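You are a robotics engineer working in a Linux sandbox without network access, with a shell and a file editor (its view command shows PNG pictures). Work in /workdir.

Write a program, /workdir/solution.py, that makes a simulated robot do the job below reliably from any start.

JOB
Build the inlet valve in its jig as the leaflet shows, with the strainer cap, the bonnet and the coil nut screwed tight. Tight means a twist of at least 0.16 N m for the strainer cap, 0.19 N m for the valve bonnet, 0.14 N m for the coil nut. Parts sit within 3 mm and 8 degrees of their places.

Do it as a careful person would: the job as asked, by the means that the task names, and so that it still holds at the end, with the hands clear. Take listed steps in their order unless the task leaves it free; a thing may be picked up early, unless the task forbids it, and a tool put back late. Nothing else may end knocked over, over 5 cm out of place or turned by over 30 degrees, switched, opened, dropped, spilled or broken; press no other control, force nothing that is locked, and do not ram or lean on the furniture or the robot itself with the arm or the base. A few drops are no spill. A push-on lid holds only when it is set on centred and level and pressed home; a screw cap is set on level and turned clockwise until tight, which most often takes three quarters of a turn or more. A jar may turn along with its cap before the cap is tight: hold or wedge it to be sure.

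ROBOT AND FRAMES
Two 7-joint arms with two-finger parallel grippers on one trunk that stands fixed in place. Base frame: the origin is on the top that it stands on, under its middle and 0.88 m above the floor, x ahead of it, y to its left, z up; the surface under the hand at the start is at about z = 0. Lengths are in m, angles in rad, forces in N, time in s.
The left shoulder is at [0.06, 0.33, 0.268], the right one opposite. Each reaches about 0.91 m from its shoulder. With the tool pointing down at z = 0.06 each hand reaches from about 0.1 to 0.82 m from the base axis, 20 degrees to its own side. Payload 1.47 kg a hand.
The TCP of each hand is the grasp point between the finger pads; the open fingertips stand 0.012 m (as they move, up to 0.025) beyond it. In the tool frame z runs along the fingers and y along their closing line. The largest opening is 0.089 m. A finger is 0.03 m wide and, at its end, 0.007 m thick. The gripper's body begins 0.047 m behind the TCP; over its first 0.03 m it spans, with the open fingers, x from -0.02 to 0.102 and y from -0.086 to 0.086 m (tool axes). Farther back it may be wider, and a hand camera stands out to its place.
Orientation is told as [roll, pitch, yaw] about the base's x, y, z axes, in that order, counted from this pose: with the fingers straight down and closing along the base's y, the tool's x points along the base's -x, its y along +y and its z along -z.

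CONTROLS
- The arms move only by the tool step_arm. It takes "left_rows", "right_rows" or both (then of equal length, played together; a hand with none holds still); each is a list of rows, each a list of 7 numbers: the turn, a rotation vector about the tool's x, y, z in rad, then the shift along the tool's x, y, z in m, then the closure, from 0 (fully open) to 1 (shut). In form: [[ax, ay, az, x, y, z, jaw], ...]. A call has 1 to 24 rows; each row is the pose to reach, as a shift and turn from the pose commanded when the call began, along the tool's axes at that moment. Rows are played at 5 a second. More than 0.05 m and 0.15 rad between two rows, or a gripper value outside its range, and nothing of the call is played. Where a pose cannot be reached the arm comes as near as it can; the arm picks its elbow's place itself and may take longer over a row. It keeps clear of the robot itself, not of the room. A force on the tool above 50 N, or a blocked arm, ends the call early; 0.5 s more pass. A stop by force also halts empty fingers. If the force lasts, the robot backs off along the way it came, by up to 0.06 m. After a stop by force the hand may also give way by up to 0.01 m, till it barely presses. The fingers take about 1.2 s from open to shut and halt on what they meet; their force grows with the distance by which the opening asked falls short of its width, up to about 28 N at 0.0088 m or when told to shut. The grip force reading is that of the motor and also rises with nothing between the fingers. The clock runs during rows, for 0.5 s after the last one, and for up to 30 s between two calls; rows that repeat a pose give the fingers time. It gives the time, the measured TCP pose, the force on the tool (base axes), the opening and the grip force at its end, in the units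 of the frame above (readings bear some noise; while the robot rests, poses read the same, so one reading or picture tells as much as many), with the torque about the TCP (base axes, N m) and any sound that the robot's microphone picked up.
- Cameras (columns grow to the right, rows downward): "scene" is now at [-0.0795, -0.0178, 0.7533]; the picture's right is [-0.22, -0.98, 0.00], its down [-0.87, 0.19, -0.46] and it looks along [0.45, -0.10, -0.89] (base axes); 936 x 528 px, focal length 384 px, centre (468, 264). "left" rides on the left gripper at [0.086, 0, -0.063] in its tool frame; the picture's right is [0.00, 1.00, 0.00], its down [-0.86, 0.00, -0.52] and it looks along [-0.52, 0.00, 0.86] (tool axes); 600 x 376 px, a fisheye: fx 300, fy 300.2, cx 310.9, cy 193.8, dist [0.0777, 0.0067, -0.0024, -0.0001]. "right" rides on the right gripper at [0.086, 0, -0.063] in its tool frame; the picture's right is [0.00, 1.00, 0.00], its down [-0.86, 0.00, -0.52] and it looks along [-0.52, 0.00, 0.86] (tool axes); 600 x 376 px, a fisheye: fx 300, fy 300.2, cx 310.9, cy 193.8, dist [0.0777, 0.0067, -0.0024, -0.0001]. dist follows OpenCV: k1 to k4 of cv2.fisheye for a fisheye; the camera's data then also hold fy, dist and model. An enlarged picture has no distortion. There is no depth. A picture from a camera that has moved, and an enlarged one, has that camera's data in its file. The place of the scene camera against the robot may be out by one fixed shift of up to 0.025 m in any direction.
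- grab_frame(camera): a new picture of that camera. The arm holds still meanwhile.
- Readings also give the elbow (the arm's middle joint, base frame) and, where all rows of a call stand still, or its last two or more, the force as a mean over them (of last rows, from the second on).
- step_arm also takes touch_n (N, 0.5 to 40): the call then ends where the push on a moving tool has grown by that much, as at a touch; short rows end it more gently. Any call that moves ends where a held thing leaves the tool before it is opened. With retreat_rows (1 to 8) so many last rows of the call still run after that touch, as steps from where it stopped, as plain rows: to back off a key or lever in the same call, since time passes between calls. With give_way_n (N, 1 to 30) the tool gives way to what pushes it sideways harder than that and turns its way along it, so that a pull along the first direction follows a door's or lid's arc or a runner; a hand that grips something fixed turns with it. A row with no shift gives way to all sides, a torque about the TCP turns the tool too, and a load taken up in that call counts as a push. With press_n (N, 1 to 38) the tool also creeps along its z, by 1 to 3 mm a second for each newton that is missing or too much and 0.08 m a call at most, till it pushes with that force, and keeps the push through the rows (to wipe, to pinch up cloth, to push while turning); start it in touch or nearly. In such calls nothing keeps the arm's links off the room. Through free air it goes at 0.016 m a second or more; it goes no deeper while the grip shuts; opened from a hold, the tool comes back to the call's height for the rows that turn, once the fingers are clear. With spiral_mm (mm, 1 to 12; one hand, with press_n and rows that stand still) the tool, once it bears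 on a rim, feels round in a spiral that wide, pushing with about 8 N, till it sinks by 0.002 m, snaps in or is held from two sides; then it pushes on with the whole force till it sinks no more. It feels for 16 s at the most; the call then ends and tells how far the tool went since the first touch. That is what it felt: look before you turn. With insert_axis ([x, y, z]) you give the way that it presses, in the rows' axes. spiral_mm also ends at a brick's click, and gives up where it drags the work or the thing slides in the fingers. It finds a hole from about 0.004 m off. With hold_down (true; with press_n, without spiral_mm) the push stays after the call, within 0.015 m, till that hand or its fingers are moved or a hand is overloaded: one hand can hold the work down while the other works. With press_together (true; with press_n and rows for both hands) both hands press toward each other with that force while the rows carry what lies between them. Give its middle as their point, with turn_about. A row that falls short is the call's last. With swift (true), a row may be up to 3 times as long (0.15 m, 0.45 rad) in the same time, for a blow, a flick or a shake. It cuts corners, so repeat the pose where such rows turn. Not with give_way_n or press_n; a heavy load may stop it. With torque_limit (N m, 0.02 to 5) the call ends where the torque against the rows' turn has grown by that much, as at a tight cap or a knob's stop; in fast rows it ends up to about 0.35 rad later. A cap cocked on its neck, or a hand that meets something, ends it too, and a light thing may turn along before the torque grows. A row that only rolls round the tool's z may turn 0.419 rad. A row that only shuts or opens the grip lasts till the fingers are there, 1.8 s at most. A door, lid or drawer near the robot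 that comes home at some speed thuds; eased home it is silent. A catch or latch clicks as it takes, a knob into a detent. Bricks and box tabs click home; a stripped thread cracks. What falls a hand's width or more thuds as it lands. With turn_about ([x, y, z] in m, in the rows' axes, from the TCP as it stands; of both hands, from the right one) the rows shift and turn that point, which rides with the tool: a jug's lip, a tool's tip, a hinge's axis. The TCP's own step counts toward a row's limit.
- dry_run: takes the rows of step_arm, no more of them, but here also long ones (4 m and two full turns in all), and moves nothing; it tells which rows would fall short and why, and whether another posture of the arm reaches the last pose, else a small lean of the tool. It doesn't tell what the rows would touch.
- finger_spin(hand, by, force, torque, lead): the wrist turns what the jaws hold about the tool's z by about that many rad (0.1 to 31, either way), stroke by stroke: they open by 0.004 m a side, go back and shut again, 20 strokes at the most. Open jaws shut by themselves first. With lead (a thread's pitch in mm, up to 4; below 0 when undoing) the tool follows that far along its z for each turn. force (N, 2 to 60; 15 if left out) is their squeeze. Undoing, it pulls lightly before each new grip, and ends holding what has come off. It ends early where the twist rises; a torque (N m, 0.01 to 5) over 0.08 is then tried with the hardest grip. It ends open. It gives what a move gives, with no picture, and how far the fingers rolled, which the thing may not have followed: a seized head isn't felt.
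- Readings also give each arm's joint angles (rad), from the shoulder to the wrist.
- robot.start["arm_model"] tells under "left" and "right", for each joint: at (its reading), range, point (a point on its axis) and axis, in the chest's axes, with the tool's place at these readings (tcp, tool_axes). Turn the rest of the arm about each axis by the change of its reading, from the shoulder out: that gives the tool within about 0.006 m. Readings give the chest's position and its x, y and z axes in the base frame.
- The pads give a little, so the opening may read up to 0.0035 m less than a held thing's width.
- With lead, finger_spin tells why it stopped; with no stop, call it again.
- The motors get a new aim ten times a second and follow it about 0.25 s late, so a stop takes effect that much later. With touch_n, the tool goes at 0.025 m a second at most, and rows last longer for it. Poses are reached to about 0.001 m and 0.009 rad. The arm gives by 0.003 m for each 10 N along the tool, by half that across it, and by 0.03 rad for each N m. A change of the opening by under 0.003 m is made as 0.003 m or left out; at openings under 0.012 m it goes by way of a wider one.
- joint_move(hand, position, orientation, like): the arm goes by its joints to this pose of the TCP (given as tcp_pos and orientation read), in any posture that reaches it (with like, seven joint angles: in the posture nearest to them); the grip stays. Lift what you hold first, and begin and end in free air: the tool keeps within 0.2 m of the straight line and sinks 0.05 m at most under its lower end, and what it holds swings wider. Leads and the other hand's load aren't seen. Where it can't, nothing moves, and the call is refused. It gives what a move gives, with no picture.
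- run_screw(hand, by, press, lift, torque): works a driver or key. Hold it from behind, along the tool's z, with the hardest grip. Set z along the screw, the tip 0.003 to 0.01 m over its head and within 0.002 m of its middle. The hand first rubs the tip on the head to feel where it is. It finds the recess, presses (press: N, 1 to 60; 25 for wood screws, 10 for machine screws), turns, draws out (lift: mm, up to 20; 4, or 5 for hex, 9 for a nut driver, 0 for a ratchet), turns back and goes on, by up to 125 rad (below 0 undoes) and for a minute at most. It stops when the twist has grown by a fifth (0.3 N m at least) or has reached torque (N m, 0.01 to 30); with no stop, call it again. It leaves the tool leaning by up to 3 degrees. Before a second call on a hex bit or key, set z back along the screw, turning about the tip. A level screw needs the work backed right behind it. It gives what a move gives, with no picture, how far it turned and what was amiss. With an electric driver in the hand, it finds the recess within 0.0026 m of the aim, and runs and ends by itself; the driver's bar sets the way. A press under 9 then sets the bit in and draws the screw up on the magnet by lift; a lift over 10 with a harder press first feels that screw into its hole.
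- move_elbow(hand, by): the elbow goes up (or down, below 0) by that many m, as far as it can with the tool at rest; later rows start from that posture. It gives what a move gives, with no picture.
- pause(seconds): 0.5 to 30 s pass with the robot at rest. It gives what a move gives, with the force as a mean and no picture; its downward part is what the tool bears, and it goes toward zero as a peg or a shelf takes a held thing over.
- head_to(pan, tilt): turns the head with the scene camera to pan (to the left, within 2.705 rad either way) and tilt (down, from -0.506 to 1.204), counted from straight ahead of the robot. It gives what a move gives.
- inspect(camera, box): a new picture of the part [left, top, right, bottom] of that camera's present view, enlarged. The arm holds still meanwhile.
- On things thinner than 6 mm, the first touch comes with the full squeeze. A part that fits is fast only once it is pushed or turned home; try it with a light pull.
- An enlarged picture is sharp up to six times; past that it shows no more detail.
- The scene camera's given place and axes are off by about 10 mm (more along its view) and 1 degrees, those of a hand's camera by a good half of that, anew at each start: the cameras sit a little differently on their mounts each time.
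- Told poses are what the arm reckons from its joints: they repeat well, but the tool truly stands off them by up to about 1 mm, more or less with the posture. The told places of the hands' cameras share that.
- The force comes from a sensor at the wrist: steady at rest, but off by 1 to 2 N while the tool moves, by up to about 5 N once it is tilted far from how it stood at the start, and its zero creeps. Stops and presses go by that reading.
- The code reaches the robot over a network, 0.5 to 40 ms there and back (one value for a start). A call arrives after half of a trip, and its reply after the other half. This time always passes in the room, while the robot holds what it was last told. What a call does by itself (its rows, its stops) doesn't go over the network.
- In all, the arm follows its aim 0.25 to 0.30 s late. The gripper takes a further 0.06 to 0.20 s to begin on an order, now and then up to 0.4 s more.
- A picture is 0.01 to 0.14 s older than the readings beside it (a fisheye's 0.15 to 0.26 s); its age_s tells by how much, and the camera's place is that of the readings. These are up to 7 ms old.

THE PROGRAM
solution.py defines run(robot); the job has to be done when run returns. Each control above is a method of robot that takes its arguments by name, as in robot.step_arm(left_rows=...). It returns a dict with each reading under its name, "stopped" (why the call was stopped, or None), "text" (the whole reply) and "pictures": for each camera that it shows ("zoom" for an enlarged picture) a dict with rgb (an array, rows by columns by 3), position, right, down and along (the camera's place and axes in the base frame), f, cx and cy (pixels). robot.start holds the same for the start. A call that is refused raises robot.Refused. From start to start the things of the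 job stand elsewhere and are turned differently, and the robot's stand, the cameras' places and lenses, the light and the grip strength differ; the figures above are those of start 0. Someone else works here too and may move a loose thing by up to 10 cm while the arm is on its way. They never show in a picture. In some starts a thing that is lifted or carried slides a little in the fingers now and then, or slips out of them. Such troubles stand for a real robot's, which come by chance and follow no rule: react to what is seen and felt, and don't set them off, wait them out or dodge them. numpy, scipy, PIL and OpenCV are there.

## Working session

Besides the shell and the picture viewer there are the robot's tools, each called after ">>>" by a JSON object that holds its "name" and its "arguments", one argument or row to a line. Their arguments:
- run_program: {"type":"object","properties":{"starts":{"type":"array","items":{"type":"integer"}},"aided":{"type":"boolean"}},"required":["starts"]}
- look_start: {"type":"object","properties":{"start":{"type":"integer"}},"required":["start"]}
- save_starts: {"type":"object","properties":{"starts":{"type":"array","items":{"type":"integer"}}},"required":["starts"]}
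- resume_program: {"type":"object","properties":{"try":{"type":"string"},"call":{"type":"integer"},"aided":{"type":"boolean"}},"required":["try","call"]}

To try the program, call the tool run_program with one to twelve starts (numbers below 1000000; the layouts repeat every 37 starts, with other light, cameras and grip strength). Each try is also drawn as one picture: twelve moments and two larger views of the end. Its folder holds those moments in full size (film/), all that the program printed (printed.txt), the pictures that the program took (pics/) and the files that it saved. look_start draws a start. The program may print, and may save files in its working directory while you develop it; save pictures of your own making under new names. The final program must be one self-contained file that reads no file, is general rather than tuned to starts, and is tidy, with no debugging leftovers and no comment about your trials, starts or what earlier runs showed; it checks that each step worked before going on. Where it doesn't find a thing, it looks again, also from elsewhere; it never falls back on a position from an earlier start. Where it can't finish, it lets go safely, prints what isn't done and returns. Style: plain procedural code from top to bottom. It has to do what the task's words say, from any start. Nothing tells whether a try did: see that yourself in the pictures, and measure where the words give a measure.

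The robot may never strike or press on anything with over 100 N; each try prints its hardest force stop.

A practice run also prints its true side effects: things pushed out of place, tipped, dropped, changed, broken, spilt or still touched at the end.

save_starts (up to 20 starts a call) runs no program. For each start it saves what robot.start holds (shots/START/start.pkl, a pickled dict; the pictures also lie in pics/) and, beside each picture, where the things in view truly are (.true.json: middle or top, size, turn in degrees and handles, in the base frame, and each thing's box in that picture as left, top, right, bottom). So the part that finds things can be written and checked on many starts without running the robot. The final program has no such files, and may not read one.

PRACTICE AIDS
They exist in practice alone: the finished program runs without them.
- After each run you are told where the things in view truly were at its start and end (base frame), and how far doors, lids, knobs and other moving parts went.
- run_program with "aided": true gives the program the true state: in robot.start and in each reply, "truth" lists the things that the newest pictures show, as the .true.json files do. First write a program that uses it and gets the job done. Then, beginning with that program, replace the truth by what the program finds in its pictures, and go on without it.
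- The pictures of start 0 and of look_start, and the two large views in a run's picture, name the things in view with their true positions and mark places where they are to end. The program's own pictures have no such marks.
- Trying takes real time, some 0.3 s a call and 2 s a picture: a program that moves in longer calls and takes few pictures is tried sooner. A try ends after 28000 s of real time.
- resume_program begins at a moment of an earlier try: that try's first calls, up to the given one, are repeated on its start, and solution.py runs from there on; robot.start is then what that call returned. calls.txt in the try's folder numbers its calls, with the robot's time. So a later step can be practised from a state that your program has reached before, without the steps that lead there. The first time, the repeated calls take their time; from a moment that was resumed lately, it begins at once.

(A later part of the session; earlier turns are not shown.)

View /tmp/mm.png

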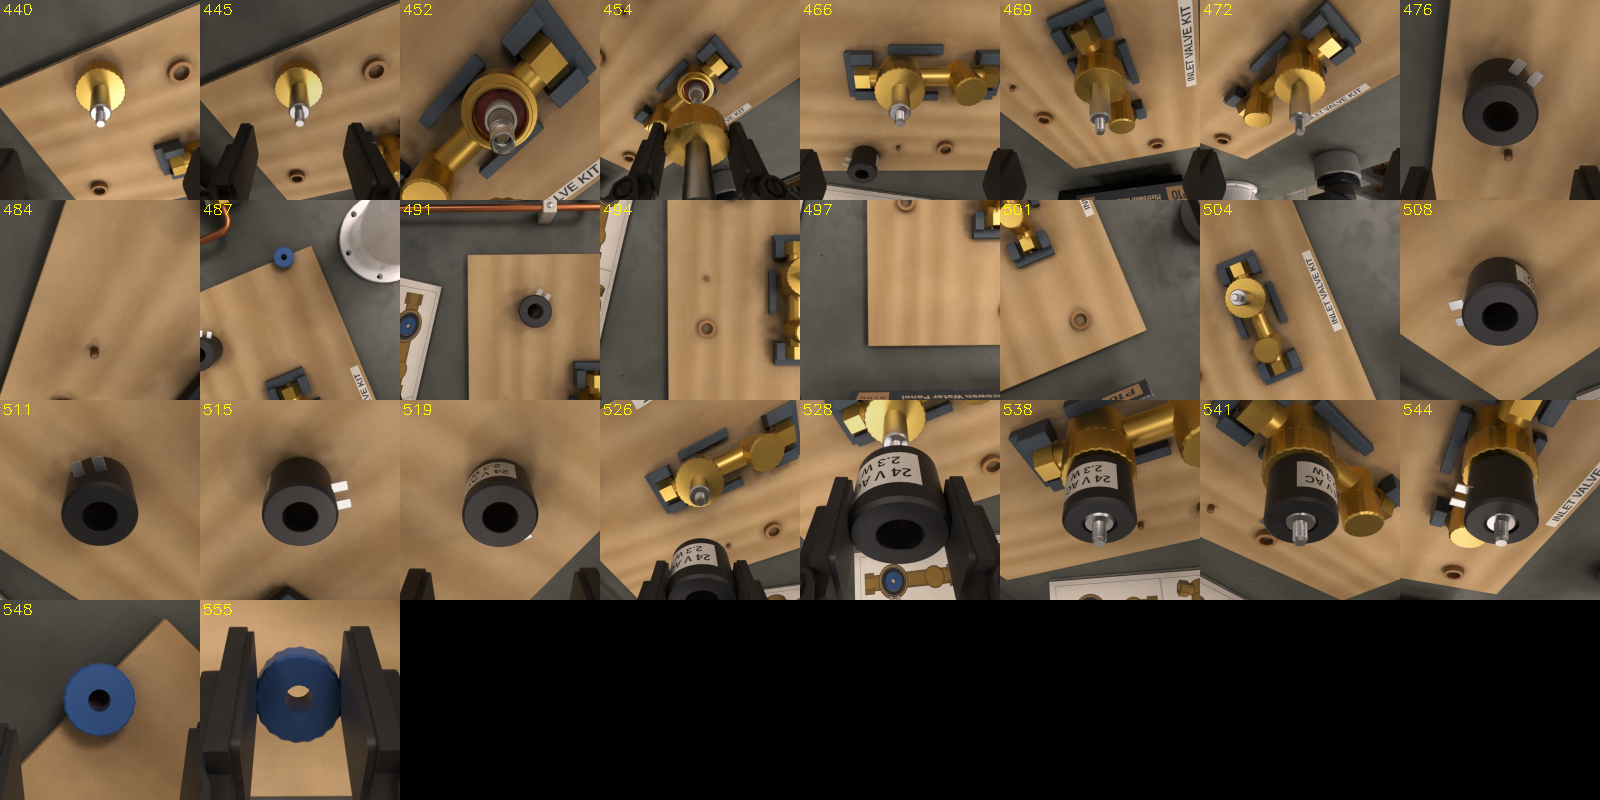

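>>> {"name": "run_program", "arguments": {
  "starts": [2008,2009,2010,2011,2012,2013,2014,2015],
  "aided": false
}}

```text
start 2008: the program ran to its end; ended at 1302 s after 526 calls; force stops 0; side effects: none; picture: runs/047_start2008/film.png
truly, at the start (base frame, m): mesh strainer middle [0.366, -0.158, 0.03], turned 56.0 degrees; valve diaphragm middle [0.416, -0.034, 0.022], turned 50.0 degrees; valve plunger middle [0.241, -0.243, 0.033], turned -28.0 degrees; plunger spring middle [0.429, -0.193, 0.02], turned 142.0 degrees; solenoid coil middle [0.146, -0.114, 0.026], turned -41.0 degrees; strainer cap middle [0.196, 0.056, 0.024], turned 168.0 degrees; valve bonnet middle [0.379, -0.266, 0.029], turned -133.0 degrees; coil nut middle [0.301, -0.33, 0.019], turned 119.0 degrees; humidity dial middle [0.315, -0.485, 0.348], turned to 0.0 degrees (shut 0.0, open 270.0); power switch middle [0.314, -0.445, 0.246], turned to 0.0 degrees (shut 0.0, open 70.0); blower switch middle [0.314, -0.525, 0.246], turned to 0.0 degrees (shut 0.0, open 70.0); water valve lever middle [0.206, -0.475, 0.065], turned to 0.0 degrees (shut 0.0, open 90.0); inlet valve body middle [0.265, -0.119, 0.03], turned -90.0 degrees; valve kit board middle [0.3, -0.12, 0.015], turned -90.0 degrees; valve leaflet middle [0.634, -0.148, 0.133], turned -73.0 degrees; humidifier door middle [0.268, -0.789, 0.297], turned to 0.1 degrees (shut 0.0, open 112.0)
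truly, at the end (base frame, m): mesh strainer middle [0.265, -0.08, 0.04], turned 59.0 degrees; valve diaphragm middle [0.264, -0.149, 0.046], turned 75.0 degrees; valve plunger middle [0.264, -0.149, 0.061], turned -5.0 degrees; plunger spring middle [0.264, -0.149, 0.082], turned 120.0 degrees; solenoid coil middle [0.268, -0.148, 0.08], turned -91.0 degrees; strainer cap middle [0.265, -0.08, 0.052], turned 145.0 degrees; valve bonnet middle [0.265, -0.148, 0.076], turned 104.0 degrees; coil nut middle [0.265, -0.148, 0.106], turned 164.0 degrees; water panel carton middle [0.323, 0.338, 0.082], turned -90.0 degrees; humidity dial middle [0.315, -0.485, 0.348], turned to 0.0 degrees (shut 0.0, open 270.0); new pad frame middle [0.392, 0.421, 0.029], turned -92.0 degrees; power switch middle [0.314, -0.445, 0.246], turned to 0.0 degrees (shut 0.0, open 70.0); blower switch middle [0.314, -0.525, 0.246], turned to 0.0 degrees (shut 0.0, open 70.0)
truly, parts that move: humidity dial turns from 0 (shut) to 270 (open) degrees: 0 at the start, 0 to 0 on the way, 0 at the end; power switch turns from 0 (shut) to 70 (open) degrees: 0 at the start, 0 to 0 on the way, 0 at the end; blower switch turns from 0 (shut) to 70 (open) degrees: 0 at the start, 0 to 0 on the way, 0 at the end; water valve lever turns from 0 (shut) to 90 (open) degrees: 0 at the start, 0 to 0 on the way, 0 at the end; humidifier door turns from 0 (shut) to 112 (open) degrees: 0.1 at the start, 0.1 to 0.1 on the way, 0.1 at the end
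Trouble: the solenoid coil doesn't sit right.
The valve is built.

start 2009: the program ran to its end; ended at 1221 s after 507 calls; force stops 0; side effects: none; picture: runs/047_start2009/film.png
truly, at the start (base frame, m): mesh strainer middle [0.413, -0.132, 0.03], turned 98.0 degrees; valve diaphragm middle [0.422, 0.095, 0.022], turned 106.0 degrees; valve plunger middle [0.448, -0.053, 0.021], turned 99.0 degrees; plunger spring middle [0.3, -0.221, 0.02], turned -108.0 degrees; solenoid coil middle [0.362, -0.112, 0.03], turned -109.0 degrees; strainer cap middle [0.396, -0.198, 0.024], turned -27.0 degrees; valve bonnet middle [0.179, -0.053, 0.029], turned -174.0 degrees; coil nut middle [0.351, -0.009, 0.019], turned 64.0 degrees; humidity dial middle [0.315, -0.485, 0.348], turned to 0.0 degrees (shut 0.0, open 270.0); power switch middle [0.314, -0.445, 0.246], turned to 0.0 degrees (shut 0.0, open 70.0); blower switch middle [0.314, -0.525, 0.246], turned to 0.0 degrees (shut 0.0, open 70.0); inlet valve body middle [0.265, -0.119, 0.03], turned -90.0 degrees; water valve lever middle [0.206, -0.475, 0.065], turned to 0.0 degrees (shut 0.0, open 90.0); valve kit board middle [0.3, -0.12, 0.015], turned -90.0 degrees; valve leaflet middle [0.591, -0.049, 0.133], turned -85.0 degrees; water panel carton middle [0.323, 0.338, 0.082], turned -90.0 degrees
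truly, at the end (base frame, m): mesh strainer middle [0.265, -0.08, 0.04], turned 123.0 degrees; valve diaphragm middle [0.265, -0.148, 0.046], turned 151.0 degrees; valve plunger middle [0.266, -0.148, 0.061], turned 89.0 degrees; plunger spring middle [0.266, -0.148, 0.082], turned -87.0 degrees; solenoid coil middle [0.269, -0.149, 0.08], turned -94.0 degrees; strainer cap middle [0.265, -0.081, 0.052], turned -10.0 degrees; valve bonnet middle [0.265, -0.149, 0.076], turned -41.0 degrees; coil nut middle [0.265, -0.149, 0.106], turned 43.0 degrees; water panel carton middle [0.323, 0.338, 0.082], turned -90.0 degrees; humidity dial middle [0.315, -0.485, 0.348], turned to 0.0 degrees (shut 0.0, open 270.0); new pad frame middle [0.392, 0.421, 0.029], turned -92.0 degrees; power switch middle [0.314, -0.445, 0.246], turned to 0.0 degrees (shut 0.0, open 70.0); blower switch middle [0.314, -0.525, 0.246], turned to 0.0 degrees (shut 0.0, open 70.0)
truly, parts that move: humidity dial turns from 0 (shut) to 270 (open) degrees: 0 at the start, 0 to 0 on the way, 0 at the end; power switch turns from 0 (shut) to 70 (open) degrees: 0 at the start, 0 to 0 on the way, 0 at the end; blower switch turns from 0 (shut) to 70 (open) degrees: 0 at the start, 0 to 0 on the way, 0 at the end; water valve lever turns from 0 (shut) to 90 (open) degrees: 0 at the start, 0 to 0 on the way, 0 at the end
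Trouble: the fingers didn't shut on the strainer cap.
The valve is built.

start 2010: the program ran to its end; ended at 1157 s after 467 calls; force stops 0; side effects: none; picture: runs/047_start2010/film.png
truly, at the start (base frame, m): mesh strainer middle [0.174, 0.117, 0.03], turned 28.0 degrees; valve diaphragm middle [0.186, 0.02, 0.022], turned 129.0 degrees; valve plunger middle [0.202, -0.213, 0.033], turned 89.0 degrees; plunger spring middle [0.432, -0.177, 0.02], turned -100.0 degrees; solenoid coil middle [0.37, -0.348, 0.03], turned 146.0 degrees; strainer cap middle [0.344, 0.115, 0.024], turned -158.0 degrees; valve bonnet middle [0.413, 0.042, 0.029], turned -148.0 degrees; coil nut middle [0.338, -0.099, 0.019], turned 157.0 degrees; power switch middle [0.314, -0.445, 0.246], turned to 0.0 degrees (shut 0.0, open 70.0); humidity dial middle [0.315, -0.485, 0.348], turned to 0.0 degrees (shut 0.0, open 270.0); blower switch middle [0.314, -0.525, 0.246], turned to 0.0 degrees (shut 0.0, open 70.0); valve leaflet middle [0.613, -0.061, 0.133], turned -100.0 degrees; water valve lever middle [0.206, -0.475, 0.065], turned to 0.0 degrees (shut 0.0, open 90.0); inlet valve body middle [0.265, -0.119, 0.03], turned -90.0 degrees; valve kit board middle [0.3, -0.12, 0.015], turned -90.0 degrees; water panel carton middle [0.323, 0.338, 0.082], turned -90.0 degrees
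truly, at the end (base frame, m): mesh strainer middle [0.265, -0.08, 0.04], turned 5.0 degrees; valve diaphragm middle [0.265, -0.148, 0.046], turned 106.0 degrees; valve plunger middle [0.265, -0.148, 0.061], turned 89.0 degrees; plunger spring middle [0.265, -0.149, 0.082], turned -124.0 degrees; solenoid coil middle [0.269, -0.148, 0.08], turned -90.0 degrees; strainer cap middle [0.265, -0.08, 0.052], turned -160.0 degrees; valve bonnet middle [0.265, -0.148, 0.076], turned 55.0 degrees; coil nut middle [0.265, -0.148, 0.106], turned 134.0 degrees; water panel carton middle [0.323, 0.338, 0.082], turned -90.0 degrees; humidity dial middle [0.315, -0.485, 0.348], turned to 0.0 degrees (shut 0.0, open 270.0); new pad frame middle [0.392, 0.421, 0.029], turned -92.0 degrees; power switch middle [0.314, -0.445, 0.246], turned to 0.0 degrees (shut 0.0, open 70.0); blower switch middle [0.314, -0.525, 0.246], turned to 0.0 degrees (shut 0.0, open 70.0)
truly, parts that move: power switch turns from 0 (shut) to 70 (open) degrees: 0 at the start, 0 to 0 on the way, 0 at the end; humidity dial turns from 0 (shut) to 270 (open) degrees: 0 at the start, 0 to 0 on the way, 0 at the end; blower switch turns from 0 (shut) to 70 (open) degrees: 0 at the start, 0 to 0 on the way, 0 at the end; water valve lever turns from 0 (shut) to 90 (open) degrees: 0 at the start, 0 to 0 on the way, 0 at the end
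The valve is built.

start 2011: the program ran to its end; ended at 1219 s after 511 calls; force stops 0; side effects: none; picture: runs/047_start2011/film.png
truly, at the start (base frame, m): mesh strainer middle [0.424, -0.134, 0.03], turned 45.0 degrees; valve diaphragm middle [0.282, 0.08, 0.022], turned -90.0 degrees; valve plunger middle [0.275, -0.294, 0.033], turned 119.0 degrees; plunger spring middle [0.411, -0.075, 0.02], turned 93.0 degrees; solenoid coil middle [0.19, -0.308, 0.03], turned -43.0 degrees; strainer cap middle [0.301, 0.019, 0.024], turned 174.0 degrees; valve bonnet middle [0.42, -0.261, 0.029], turned -77.0 degrees; coil nut middle [0.36, -0.061, 0.019], turned 160.0 degrees; power switch middle [0.314, -0.445, 0.246], turned to 0.0 degrees (shut 0.0, open 70.0); humidity dial middle [0.315, -0.485, 0.348], turned to 0.0 degrees (shut 0.0, open 270.0); blower switch middle [0.314, -0.525, 0.246], turned to 0.0 degrees (shut 0.0, open 70.0); water valve lever middle [0.206, -0.475, 0.065], turned to 0.0 degrees (shut 0.0, open 90.0); inlet valve body middle [0.265, -0.119, 0.03], turned -90.0 degrees; valve kit board middle [0.3, -0.12, 0.015], turned -90.0 degrees; valve leaflet middle [0.614, -0.136, 0.133], turned -85.0 degrees
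truly, at the end (base frame, m): mesh strainer middle [0.266, -0.079, 0.04], turned 67.0 degrees; valve diaphragm middle [0.265, -0.148, 0.046], turned -113.0 degrees; valve plunger middle [0.265, -0.148, 0.061], turned 96.0 degrees; plunger spring middle [0.265, -0.148, 0.082], turned 70.0 degrees; solenoid coil middle [0.269, -0.148, 0.08], turned -91.0 degrees; strainer cap middle [0.265, -0.08, 0.052], turned 174.0 degrees; valve bonnet middle [0.265, -0.148, 0.076], turned 55.0 degrees; coil nut middle [0.265, -0.148, 0.106], turned 140.0 degrees; water panel carton middle [0.323, 0.338, 0.082], turned -90.0 degrees; humidity dial middle [0.315, -0.485, 0.348], turned to 0.0 degrees (shut 0.0, open 270.0); new pad frame middle [0.392, 0.421, 0.029], turned -92.0 degrees; power switch middle [0.314, -0.445, 0.246], turned to 0.0 degrees (shut 0.0, open 70.0); blower switch middle [0.314, -0.525, 0.246], turned to 0.0 degrees (shut 0.0, open 70.0)
truly, parts that move: power switch turns from 0 (shut) to 70 (open) degrees: 0 at the start, 0 to 0 on the way, 0 at the end; humidity dial turns from 0 (shut) to 270 (open) degrees: 0 at the start, 0 to 0 on the way, 0 at the end; blower switch turns from 0 (shut) to 70 (open) degrees: 0 at the start, 0 to 0 on the way, 0 at the end; water valve lever turns from 0 (shut) to 90 (open) degrees: 0 at the start, 0 to 0 on the way, 0 at the end
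The valve is built.

start 2012: the program ran to its end; ended at 1280 s after 540 calls; force stops 0; side effects: none; picture: runs/047_start2012/film.png
truly, at the start (base frame, m): mesh strainer middle [0.316, -0.153, 0.03], turned -123.0 degrees; valve diaphragm middle [0.148, 0.098, 0.016], turned -124.0 degrees; valve plunger middle [0.201, -0.12, 0.033], turned 52.0 degrees; plunger spring middle [0.289, 0.017, 0.02], turned -58.0 degrees; solenoid coil middle [0.173, -0.233, 0.03], turned -156.0 degrees; strainer cap middle [0.344, -0.055, 0.024], turned 165.0 degrees; valve bonnet middle [0.305, 0.083, 0.029], turned 169.0 degrees; coil nut middle [0.179, -0.029, 0.019], turned 93.0 degrees; humidity dial middle [0.315, -0.485, 0.348], turned to 0.0 degrees (shut 0.0, open 270.0); power switch middle [0.314, -0.445, 0.246], turned to 0.0 degrees (shut 0.0, open 70.0); blower switch middle [0.314, -0.525, 0.246], turned to 0.0 degrees (shut 0.0, open 70.0); valve leaflet middle [0.577, -0.136, 0.133], turned -94.0 degrees; water valve lever middle [0.206, -0.475, 0.065], turned to 0.0 degrees (shut 0.0, open 90.0); valve kit board middle [0.3, -0.12, 0.015], turned -90.0 degrees; inlet valve body middle [0.265, -0.119, 0.03], turned -90.0 degrees; humidifier door middle [0.268, -0.789, 0.297], turned to 0.1 degrees (shut 0.0, open 112.0)
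truly, at the end (base frame, m): mesh strainer middle [0.266, -0.079, 0.04], turned -101.0 degrees; valve diaphragm middle [0.265, -0.148, 0.046], turned 113.0 degrees; valve plunger middle [0.265, -0.148, 0.061], turned 29.0 degrees; plunger spring middle [0.265, -0.148, 0.082], turned -82.0 degrees; solenoid coil middle [0.269, -0.148, 0.08], turned -90.0 degrees; strainer cap middle [0.265, -0.08, 0.052], turned 165.0 degrees; valve bonnet middle [0.265, -0.148, 0.076], turned 123.0 degrees; coil nut middle [0.265, -0.148, 0.106], turned 72.0 degrees; water panel carton middle [0.323, 0.338, 0.082], turned -90.0 degrees; humidity dial middle [0.315, -0.485, 0.348], turned to 0.0 degrees (shut 0.0, open 270.0); new pad frame middle [0.392, 0.421, 0.029], turned -92.0 degrees; power switch middle [0.314, -0.445, 0.246], turned to 0.0 degrees (shut 0.0, open 70.0); blower switch middle [0.314, -0.525, 0.246], turned to 0.0 degrees (shut 0.0, open 70.0)
truly, parts that move: humidity dial turns from 0 (shut) to 270 (open) degrees: 0 at the start, 0 to 0 on the way, 0 at the end; power switch turns from 0 (shut) to 70 (open) degrees: 0 at the start, 0 to 0 on the way, 0 at the end; blower switch turns from 0 (shut) to 70 (open) degrees: 0 at the start, 0 to 0 on the way, 0 at the end; water valve lever turns from 0 (shut) to 90 (open) degrees: 0 at the start, 0 to 0 on the way, 0 at the end; humidifier door turns from 0 (shut) to 112 (open) degrees: 0.1 at the start, 0.1 to 0.1 on the way, 0.1 at the end
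Trouble: the plunger spring has swung in the fingers.
The valve is built.

start 2013: the program ran to its end; ended at 1298 s after 528 calls; force stops 0; side effects: none; picture: runs/047_start2013/film.png
truly, at the start (base frame, m): mesh strainer middle [0.288, 0.092, 0.03], turned -43.0 degrees; valve diaphragm middle [0.295, -0.308, 0.022], turned 157.0 degrees; valve plunger middle [0.198, -0.07, 0.033], turned 20.0 degrees; plunger spring middle [0.282, -0.371, 0.008], turned 136.0 degrees; solenoid coil middle [0.393, -0.249, 0.03], turned -32.0 degrees; strainer cap middle [0.163, -0.215, 0.024], turned 91.0 degrees; valve bonnet middle [0.48, -0.161, 0.017], turned 16.0 degrees; coil nut middle [0.185, -0.023, 0.019], turned 17.0 degrees; power switch middle [0.314, -0.445, 0.246], turned to 0.0 degrees (shut 0.0, open 70.0); humidity dial middle [0.315, -0.485, 0.348], turned to 0.0 degrees (shut 0.0, open 270.0); blower switch middle [0.314, -0.525, 0.246], turned to 0.0 degrees (shut 0.0, open 70.0); water valve lever middle [0.206, -0.475, 0.065], turned to 0.0 degrees (shut 0.0, open 90.0); inlet valve body middle [0.265, -0.119, 0.03], turned -90.0 degrees; valve kit board middle [0.3, -0.12, 0.015], turned -90.0 degrees; valve leaflet middle [0.61, -0.176, 0.133], turned -88.0 degrees; water panel carton middle [0.323, 0.338, 0.082], turned -90.0 degrees
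truly, at the end (base frame, m): mesh strainer middle [0.265, -0.081, 0.04], turned -44.0 degrees; valve diaphragm middle [0.265, -0.149, 0.046], turned 178.0 degrees; valve plunger middle [0.265, -0.149, 0.061], turned 19.0 degrees; plunger spring middle [0.265, -0.149, 0.082], turned -137.0 degrees; solenoid coil middle [0.269, -0.149, 0.08], turned -91.0 degrees; strainer cap middle [0.265, -0.08, 0.052], turned 1.0 degrees; valve bonnet middle [0.265, -0.148, 0.076], turned -86.0 degrees; coil nut middle [0.265, -0.148, 0.106], turned 17.0 degrees; water panel carton middle [0.323, 0.338, 0.082], turned -90.0 degrees; humidity dial middle [0.315, -0.485, 0.348], turned to 0.0 degrees (shut 0.0, open 270.0); new pad frame middle [0.392, 0.421, 0.029], turned -92.0 degrees; power switch middle [0.314, -0.445, 0.246], turned to 0.0 degrees (shut 0.0, open 70.0); blower switch middle [0.314, -0.525, 0.246], turned to 0.0 degrees (shut 0.0, open 70.0)
truly, parts that move: power switch turns from 0 (shut) to 70 (open) degrees: 0 at the start, 0 to 0 on the way, 0 at the end; humidity dial turns from 0 (shut) to 270 (open) degrees: 0 at the start, 0 to 0 on the way, 0 at the end; blower switch turns from 0 (shut) to 70 (open) degrees: 0 at the start, 0 to 0 on the way, 0 at the end; water valve lever turns from 0 (shut) to 90 (open) degrees: 0 at the start, 0 to 0 on the way, 0 at the end
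The valve is built.

start 2014: the program ran to its end; ended at 1496 s after 655 calls; force stops 0; side effects: none; picture: runs/047_start2014/film.png
truly, at the start (base frame, m): mesh strainer middle [0.356, -0.004, 0.03], turned -20.0 degrees; valve diaphragm middle [0.186, -0.058, 0.022], turned -67.0 degrees; valve plunger middle [0.277, -0.044, 0.033], turned 116.0 degrees; plunger spring middle [0.282, -0.419, 0.008], turned -121.0 degrees; solenoid coil middle [0.221, -0.453, 0.019], turned 170.0 degrees; strainer cap middle [0.323, -0.18, 0.024], turned 87.0 degrees; valve bonnet middle [0.478, -0.158, 0.017], turned -91.0 degrees; coil nut middle [0.352, -0.118, 0.019], turned 58.0 degrees; power switch middle [0.314, -0.495, 0.246], turned to 0.0 degrees (shut 0.0, open 70.0); humidity dial middle [0.315, -0.535, 0.348], turned to 0.0 degrees (shut 0.0, open 270.0); blower switch middle [0.314, -0.575, 0.246], turned to 0.0 degrees (shut 0.0, open 70.0); water valve lever middle [0.206, -0.525, 0.065], turned to 0.0 degrees (shut 0.0, open 90.0); inlet valve body middle [0.265, -0.169, 0.03], turned -90.0 degrees; valve kit board middle [0.3, -0.17, 0.015], turned -90.0 degrees; valve leaflet middle [0.611, -0.192, 0.133], turned -82.0 degrees; water panel carton middle [0.323, 0.288, 0.082], turned -90.0 degrees
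truly, at the end (base frame, m): mesh strainer middle [0.265, -0.129, 0.04], turned -22.0 degrees; valve diaphragm middle [0.264, -0.197, 0.046], turned -89.0 degrees; valve plunger middle [0.264, -0.198, 0.061], turned 74.0 degrees; plunger spring middle [0.264, -0.198, 0.082], turned -152.0 degrees; solenoid coil middle [0.268, -0.197, 0.08], turned -93.0 degrees; strainer cap middle [0.265, -0.13, 0.052], turned 110.0 degrees; valve bonnet middle [0.265, -0.198, 0.076], turned 124.0 degrees; coil nut middle [0.265, -0.198, 0.106], turned 34.0 degrees; water panel carton middle [0.323, 0.288, 0.082], turned -90.0 degrees; humidity dial middle [0.315, -0.535, 0.348], turned to 0.0 degrees (shut 0.0, open 270.0); new pad frame middle [0.392, 0.371, 0.029], turned -92.0 degrees; power switch middle [0.314, -0.495, 0.246], turned to 0.0 degrees (shut 0.0, open 70.0)
truly, parts that move: power switch turns from 0 (shut) to 70 (open) degrees: 0 at the start, 0 to 0 on the way, 0 at the end; humidity dial turns from 0 (shut) to 270 (open) degrees: 0 at the start, 0 to 0 on the way, 0 at the end; blower switch turns from 0 (shut) to 70 (open) degrees: 0 at the start, 0 to 0 on the way, 0 at the end; water valve lever turns from 0 (shut) to 90 (open) degrees: 0 at the start, 0 to 0 on the way, 0 at the end
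Trouble: the fingers didn't shut on the strainer cap.
Trouble: stopped (left hand): the held thing left the tool; the commanded pose is now the measured one.
Trouble: the solenoid coil has slipped out of the fingers.
The valve is built.

start 2015: the program ran to its end; ended at 1258 s after 523 calls; force stops 0; side effects: none; picture: runs/047_start2015/film.png
truly, at the start (base frame, m): mesh strainer middle [0.359, 0.048, 0.03], turned -150.0 degrees; valve diaphragm middle [0.302, 0.036, 0.022], turned -20.0 degrees; valve plunger middle [0.251, -0.255, 0.033], turned 15.0 degrees; plunger spring middle [0.225, 0.025, 0.02], turned 150.0 degrees; solenoid coil middle [0.385, -0.304, 0.03], turned 16.0 degrees; strainer cap middle [0.132, -0.136, 0.016], turned -89.0 degrees; valve bonnet middle [0.412, -0.164, 0.029], turned 27.0 degrees; coil nut middle [0.305, -0.359, 0.019], turned -56.0 degrees; power switch middle [0.314, -0.445, 0.246], turned to 0.0 degrees (shut 0.0, open 70.0); blower switch middle [0.314, -0.525, 0.246], turned to 0.0 degrees (shut 0.0, open 70.0); valve leaflet middle [0.626, -0.049, 0.133], turned -73.0 degrees; water valve lever middle [0.206, -0.475, 0.065], turned to 0.0 degrees (shut 0.0, open 90.0); valve kit board middle [0.3, -0.12, 0.015], turned -90.0 degrees; inlet valve body middle [0.265, -0.119, 0.03], turned -90.0 degrees; water panel carton middle [0.323, 0.338, 0.082], turned -90.0 degrees; humidifier door middle [0.268, -0.789, 0.297], turned to 0.1 degrees (shut 0.0, open 112.0)
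truly, at the end (base frame, m): mesh strainer middle [0.265, -0.079, 0.04], turned -151.0 degrees; valve diaphragm middle [0.265, -0.147, 0.046], turned -43.0 degrees; valve plunger middle [0.265, -0.147, 0.061], turned 37.0 degrees; plunger spring middle [0.265, -0.147, 0.082], turned 148.0 degrees; solenoid coil middle [0.269, -0.148, 0.08], turned -91.0 degrees; strainer cap middle [0.265, -0.08, 0.052], turned -89.0 degrees; valve bonnet middle [0.265, -0.148, 0.076], turned -128.0 degrees; coil nut middle [0.265, -0.148, 0.106], turned 168.0 degrees; water panel carton middle [0.323, 0.338, 0.082], turned -90.0 degrees; humidity dial middle [0.315, -0.485, 0.348], turned to 0.0 degrees (shut 0.0, open 270.0); new pad frame middle [0.392, 0.421, 0.029], turned -92.0 degrees; power switch middle [0.314, -0.445, 0.246], turned to 0.0 degrees (shut 0.0, open 70.0); blower switch middle [0.314, -0.525, 0.246], turned to 0.0 degrees (shut 0.0, open 70.0)
truly, parts that move: power switch turns from 0 (shut) to 70 (open) degrees: 0 at the start, 0 to 0 on the way, 0 at the end; blower switch turns from 0 (shut) to 70 (open) degrees: 0 at the start, 0 to 0 on the way, 0 at the end; water valve lever turns from 0 (shut) to 90 (open) degrees: 0 at the start, 0 to 0 on the way, 0 at the end; humidifier door turns from 0 (shut) to 112 (open) degrees: 0.1 at the start, 0.1 to 0.1 on the way, 0.1 at the end; humidity dial turns from 0 (shut) to 270 (open) degrees: 0 at the start, 0 to 0 on the way, 0 at the end
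The valve is built.
```

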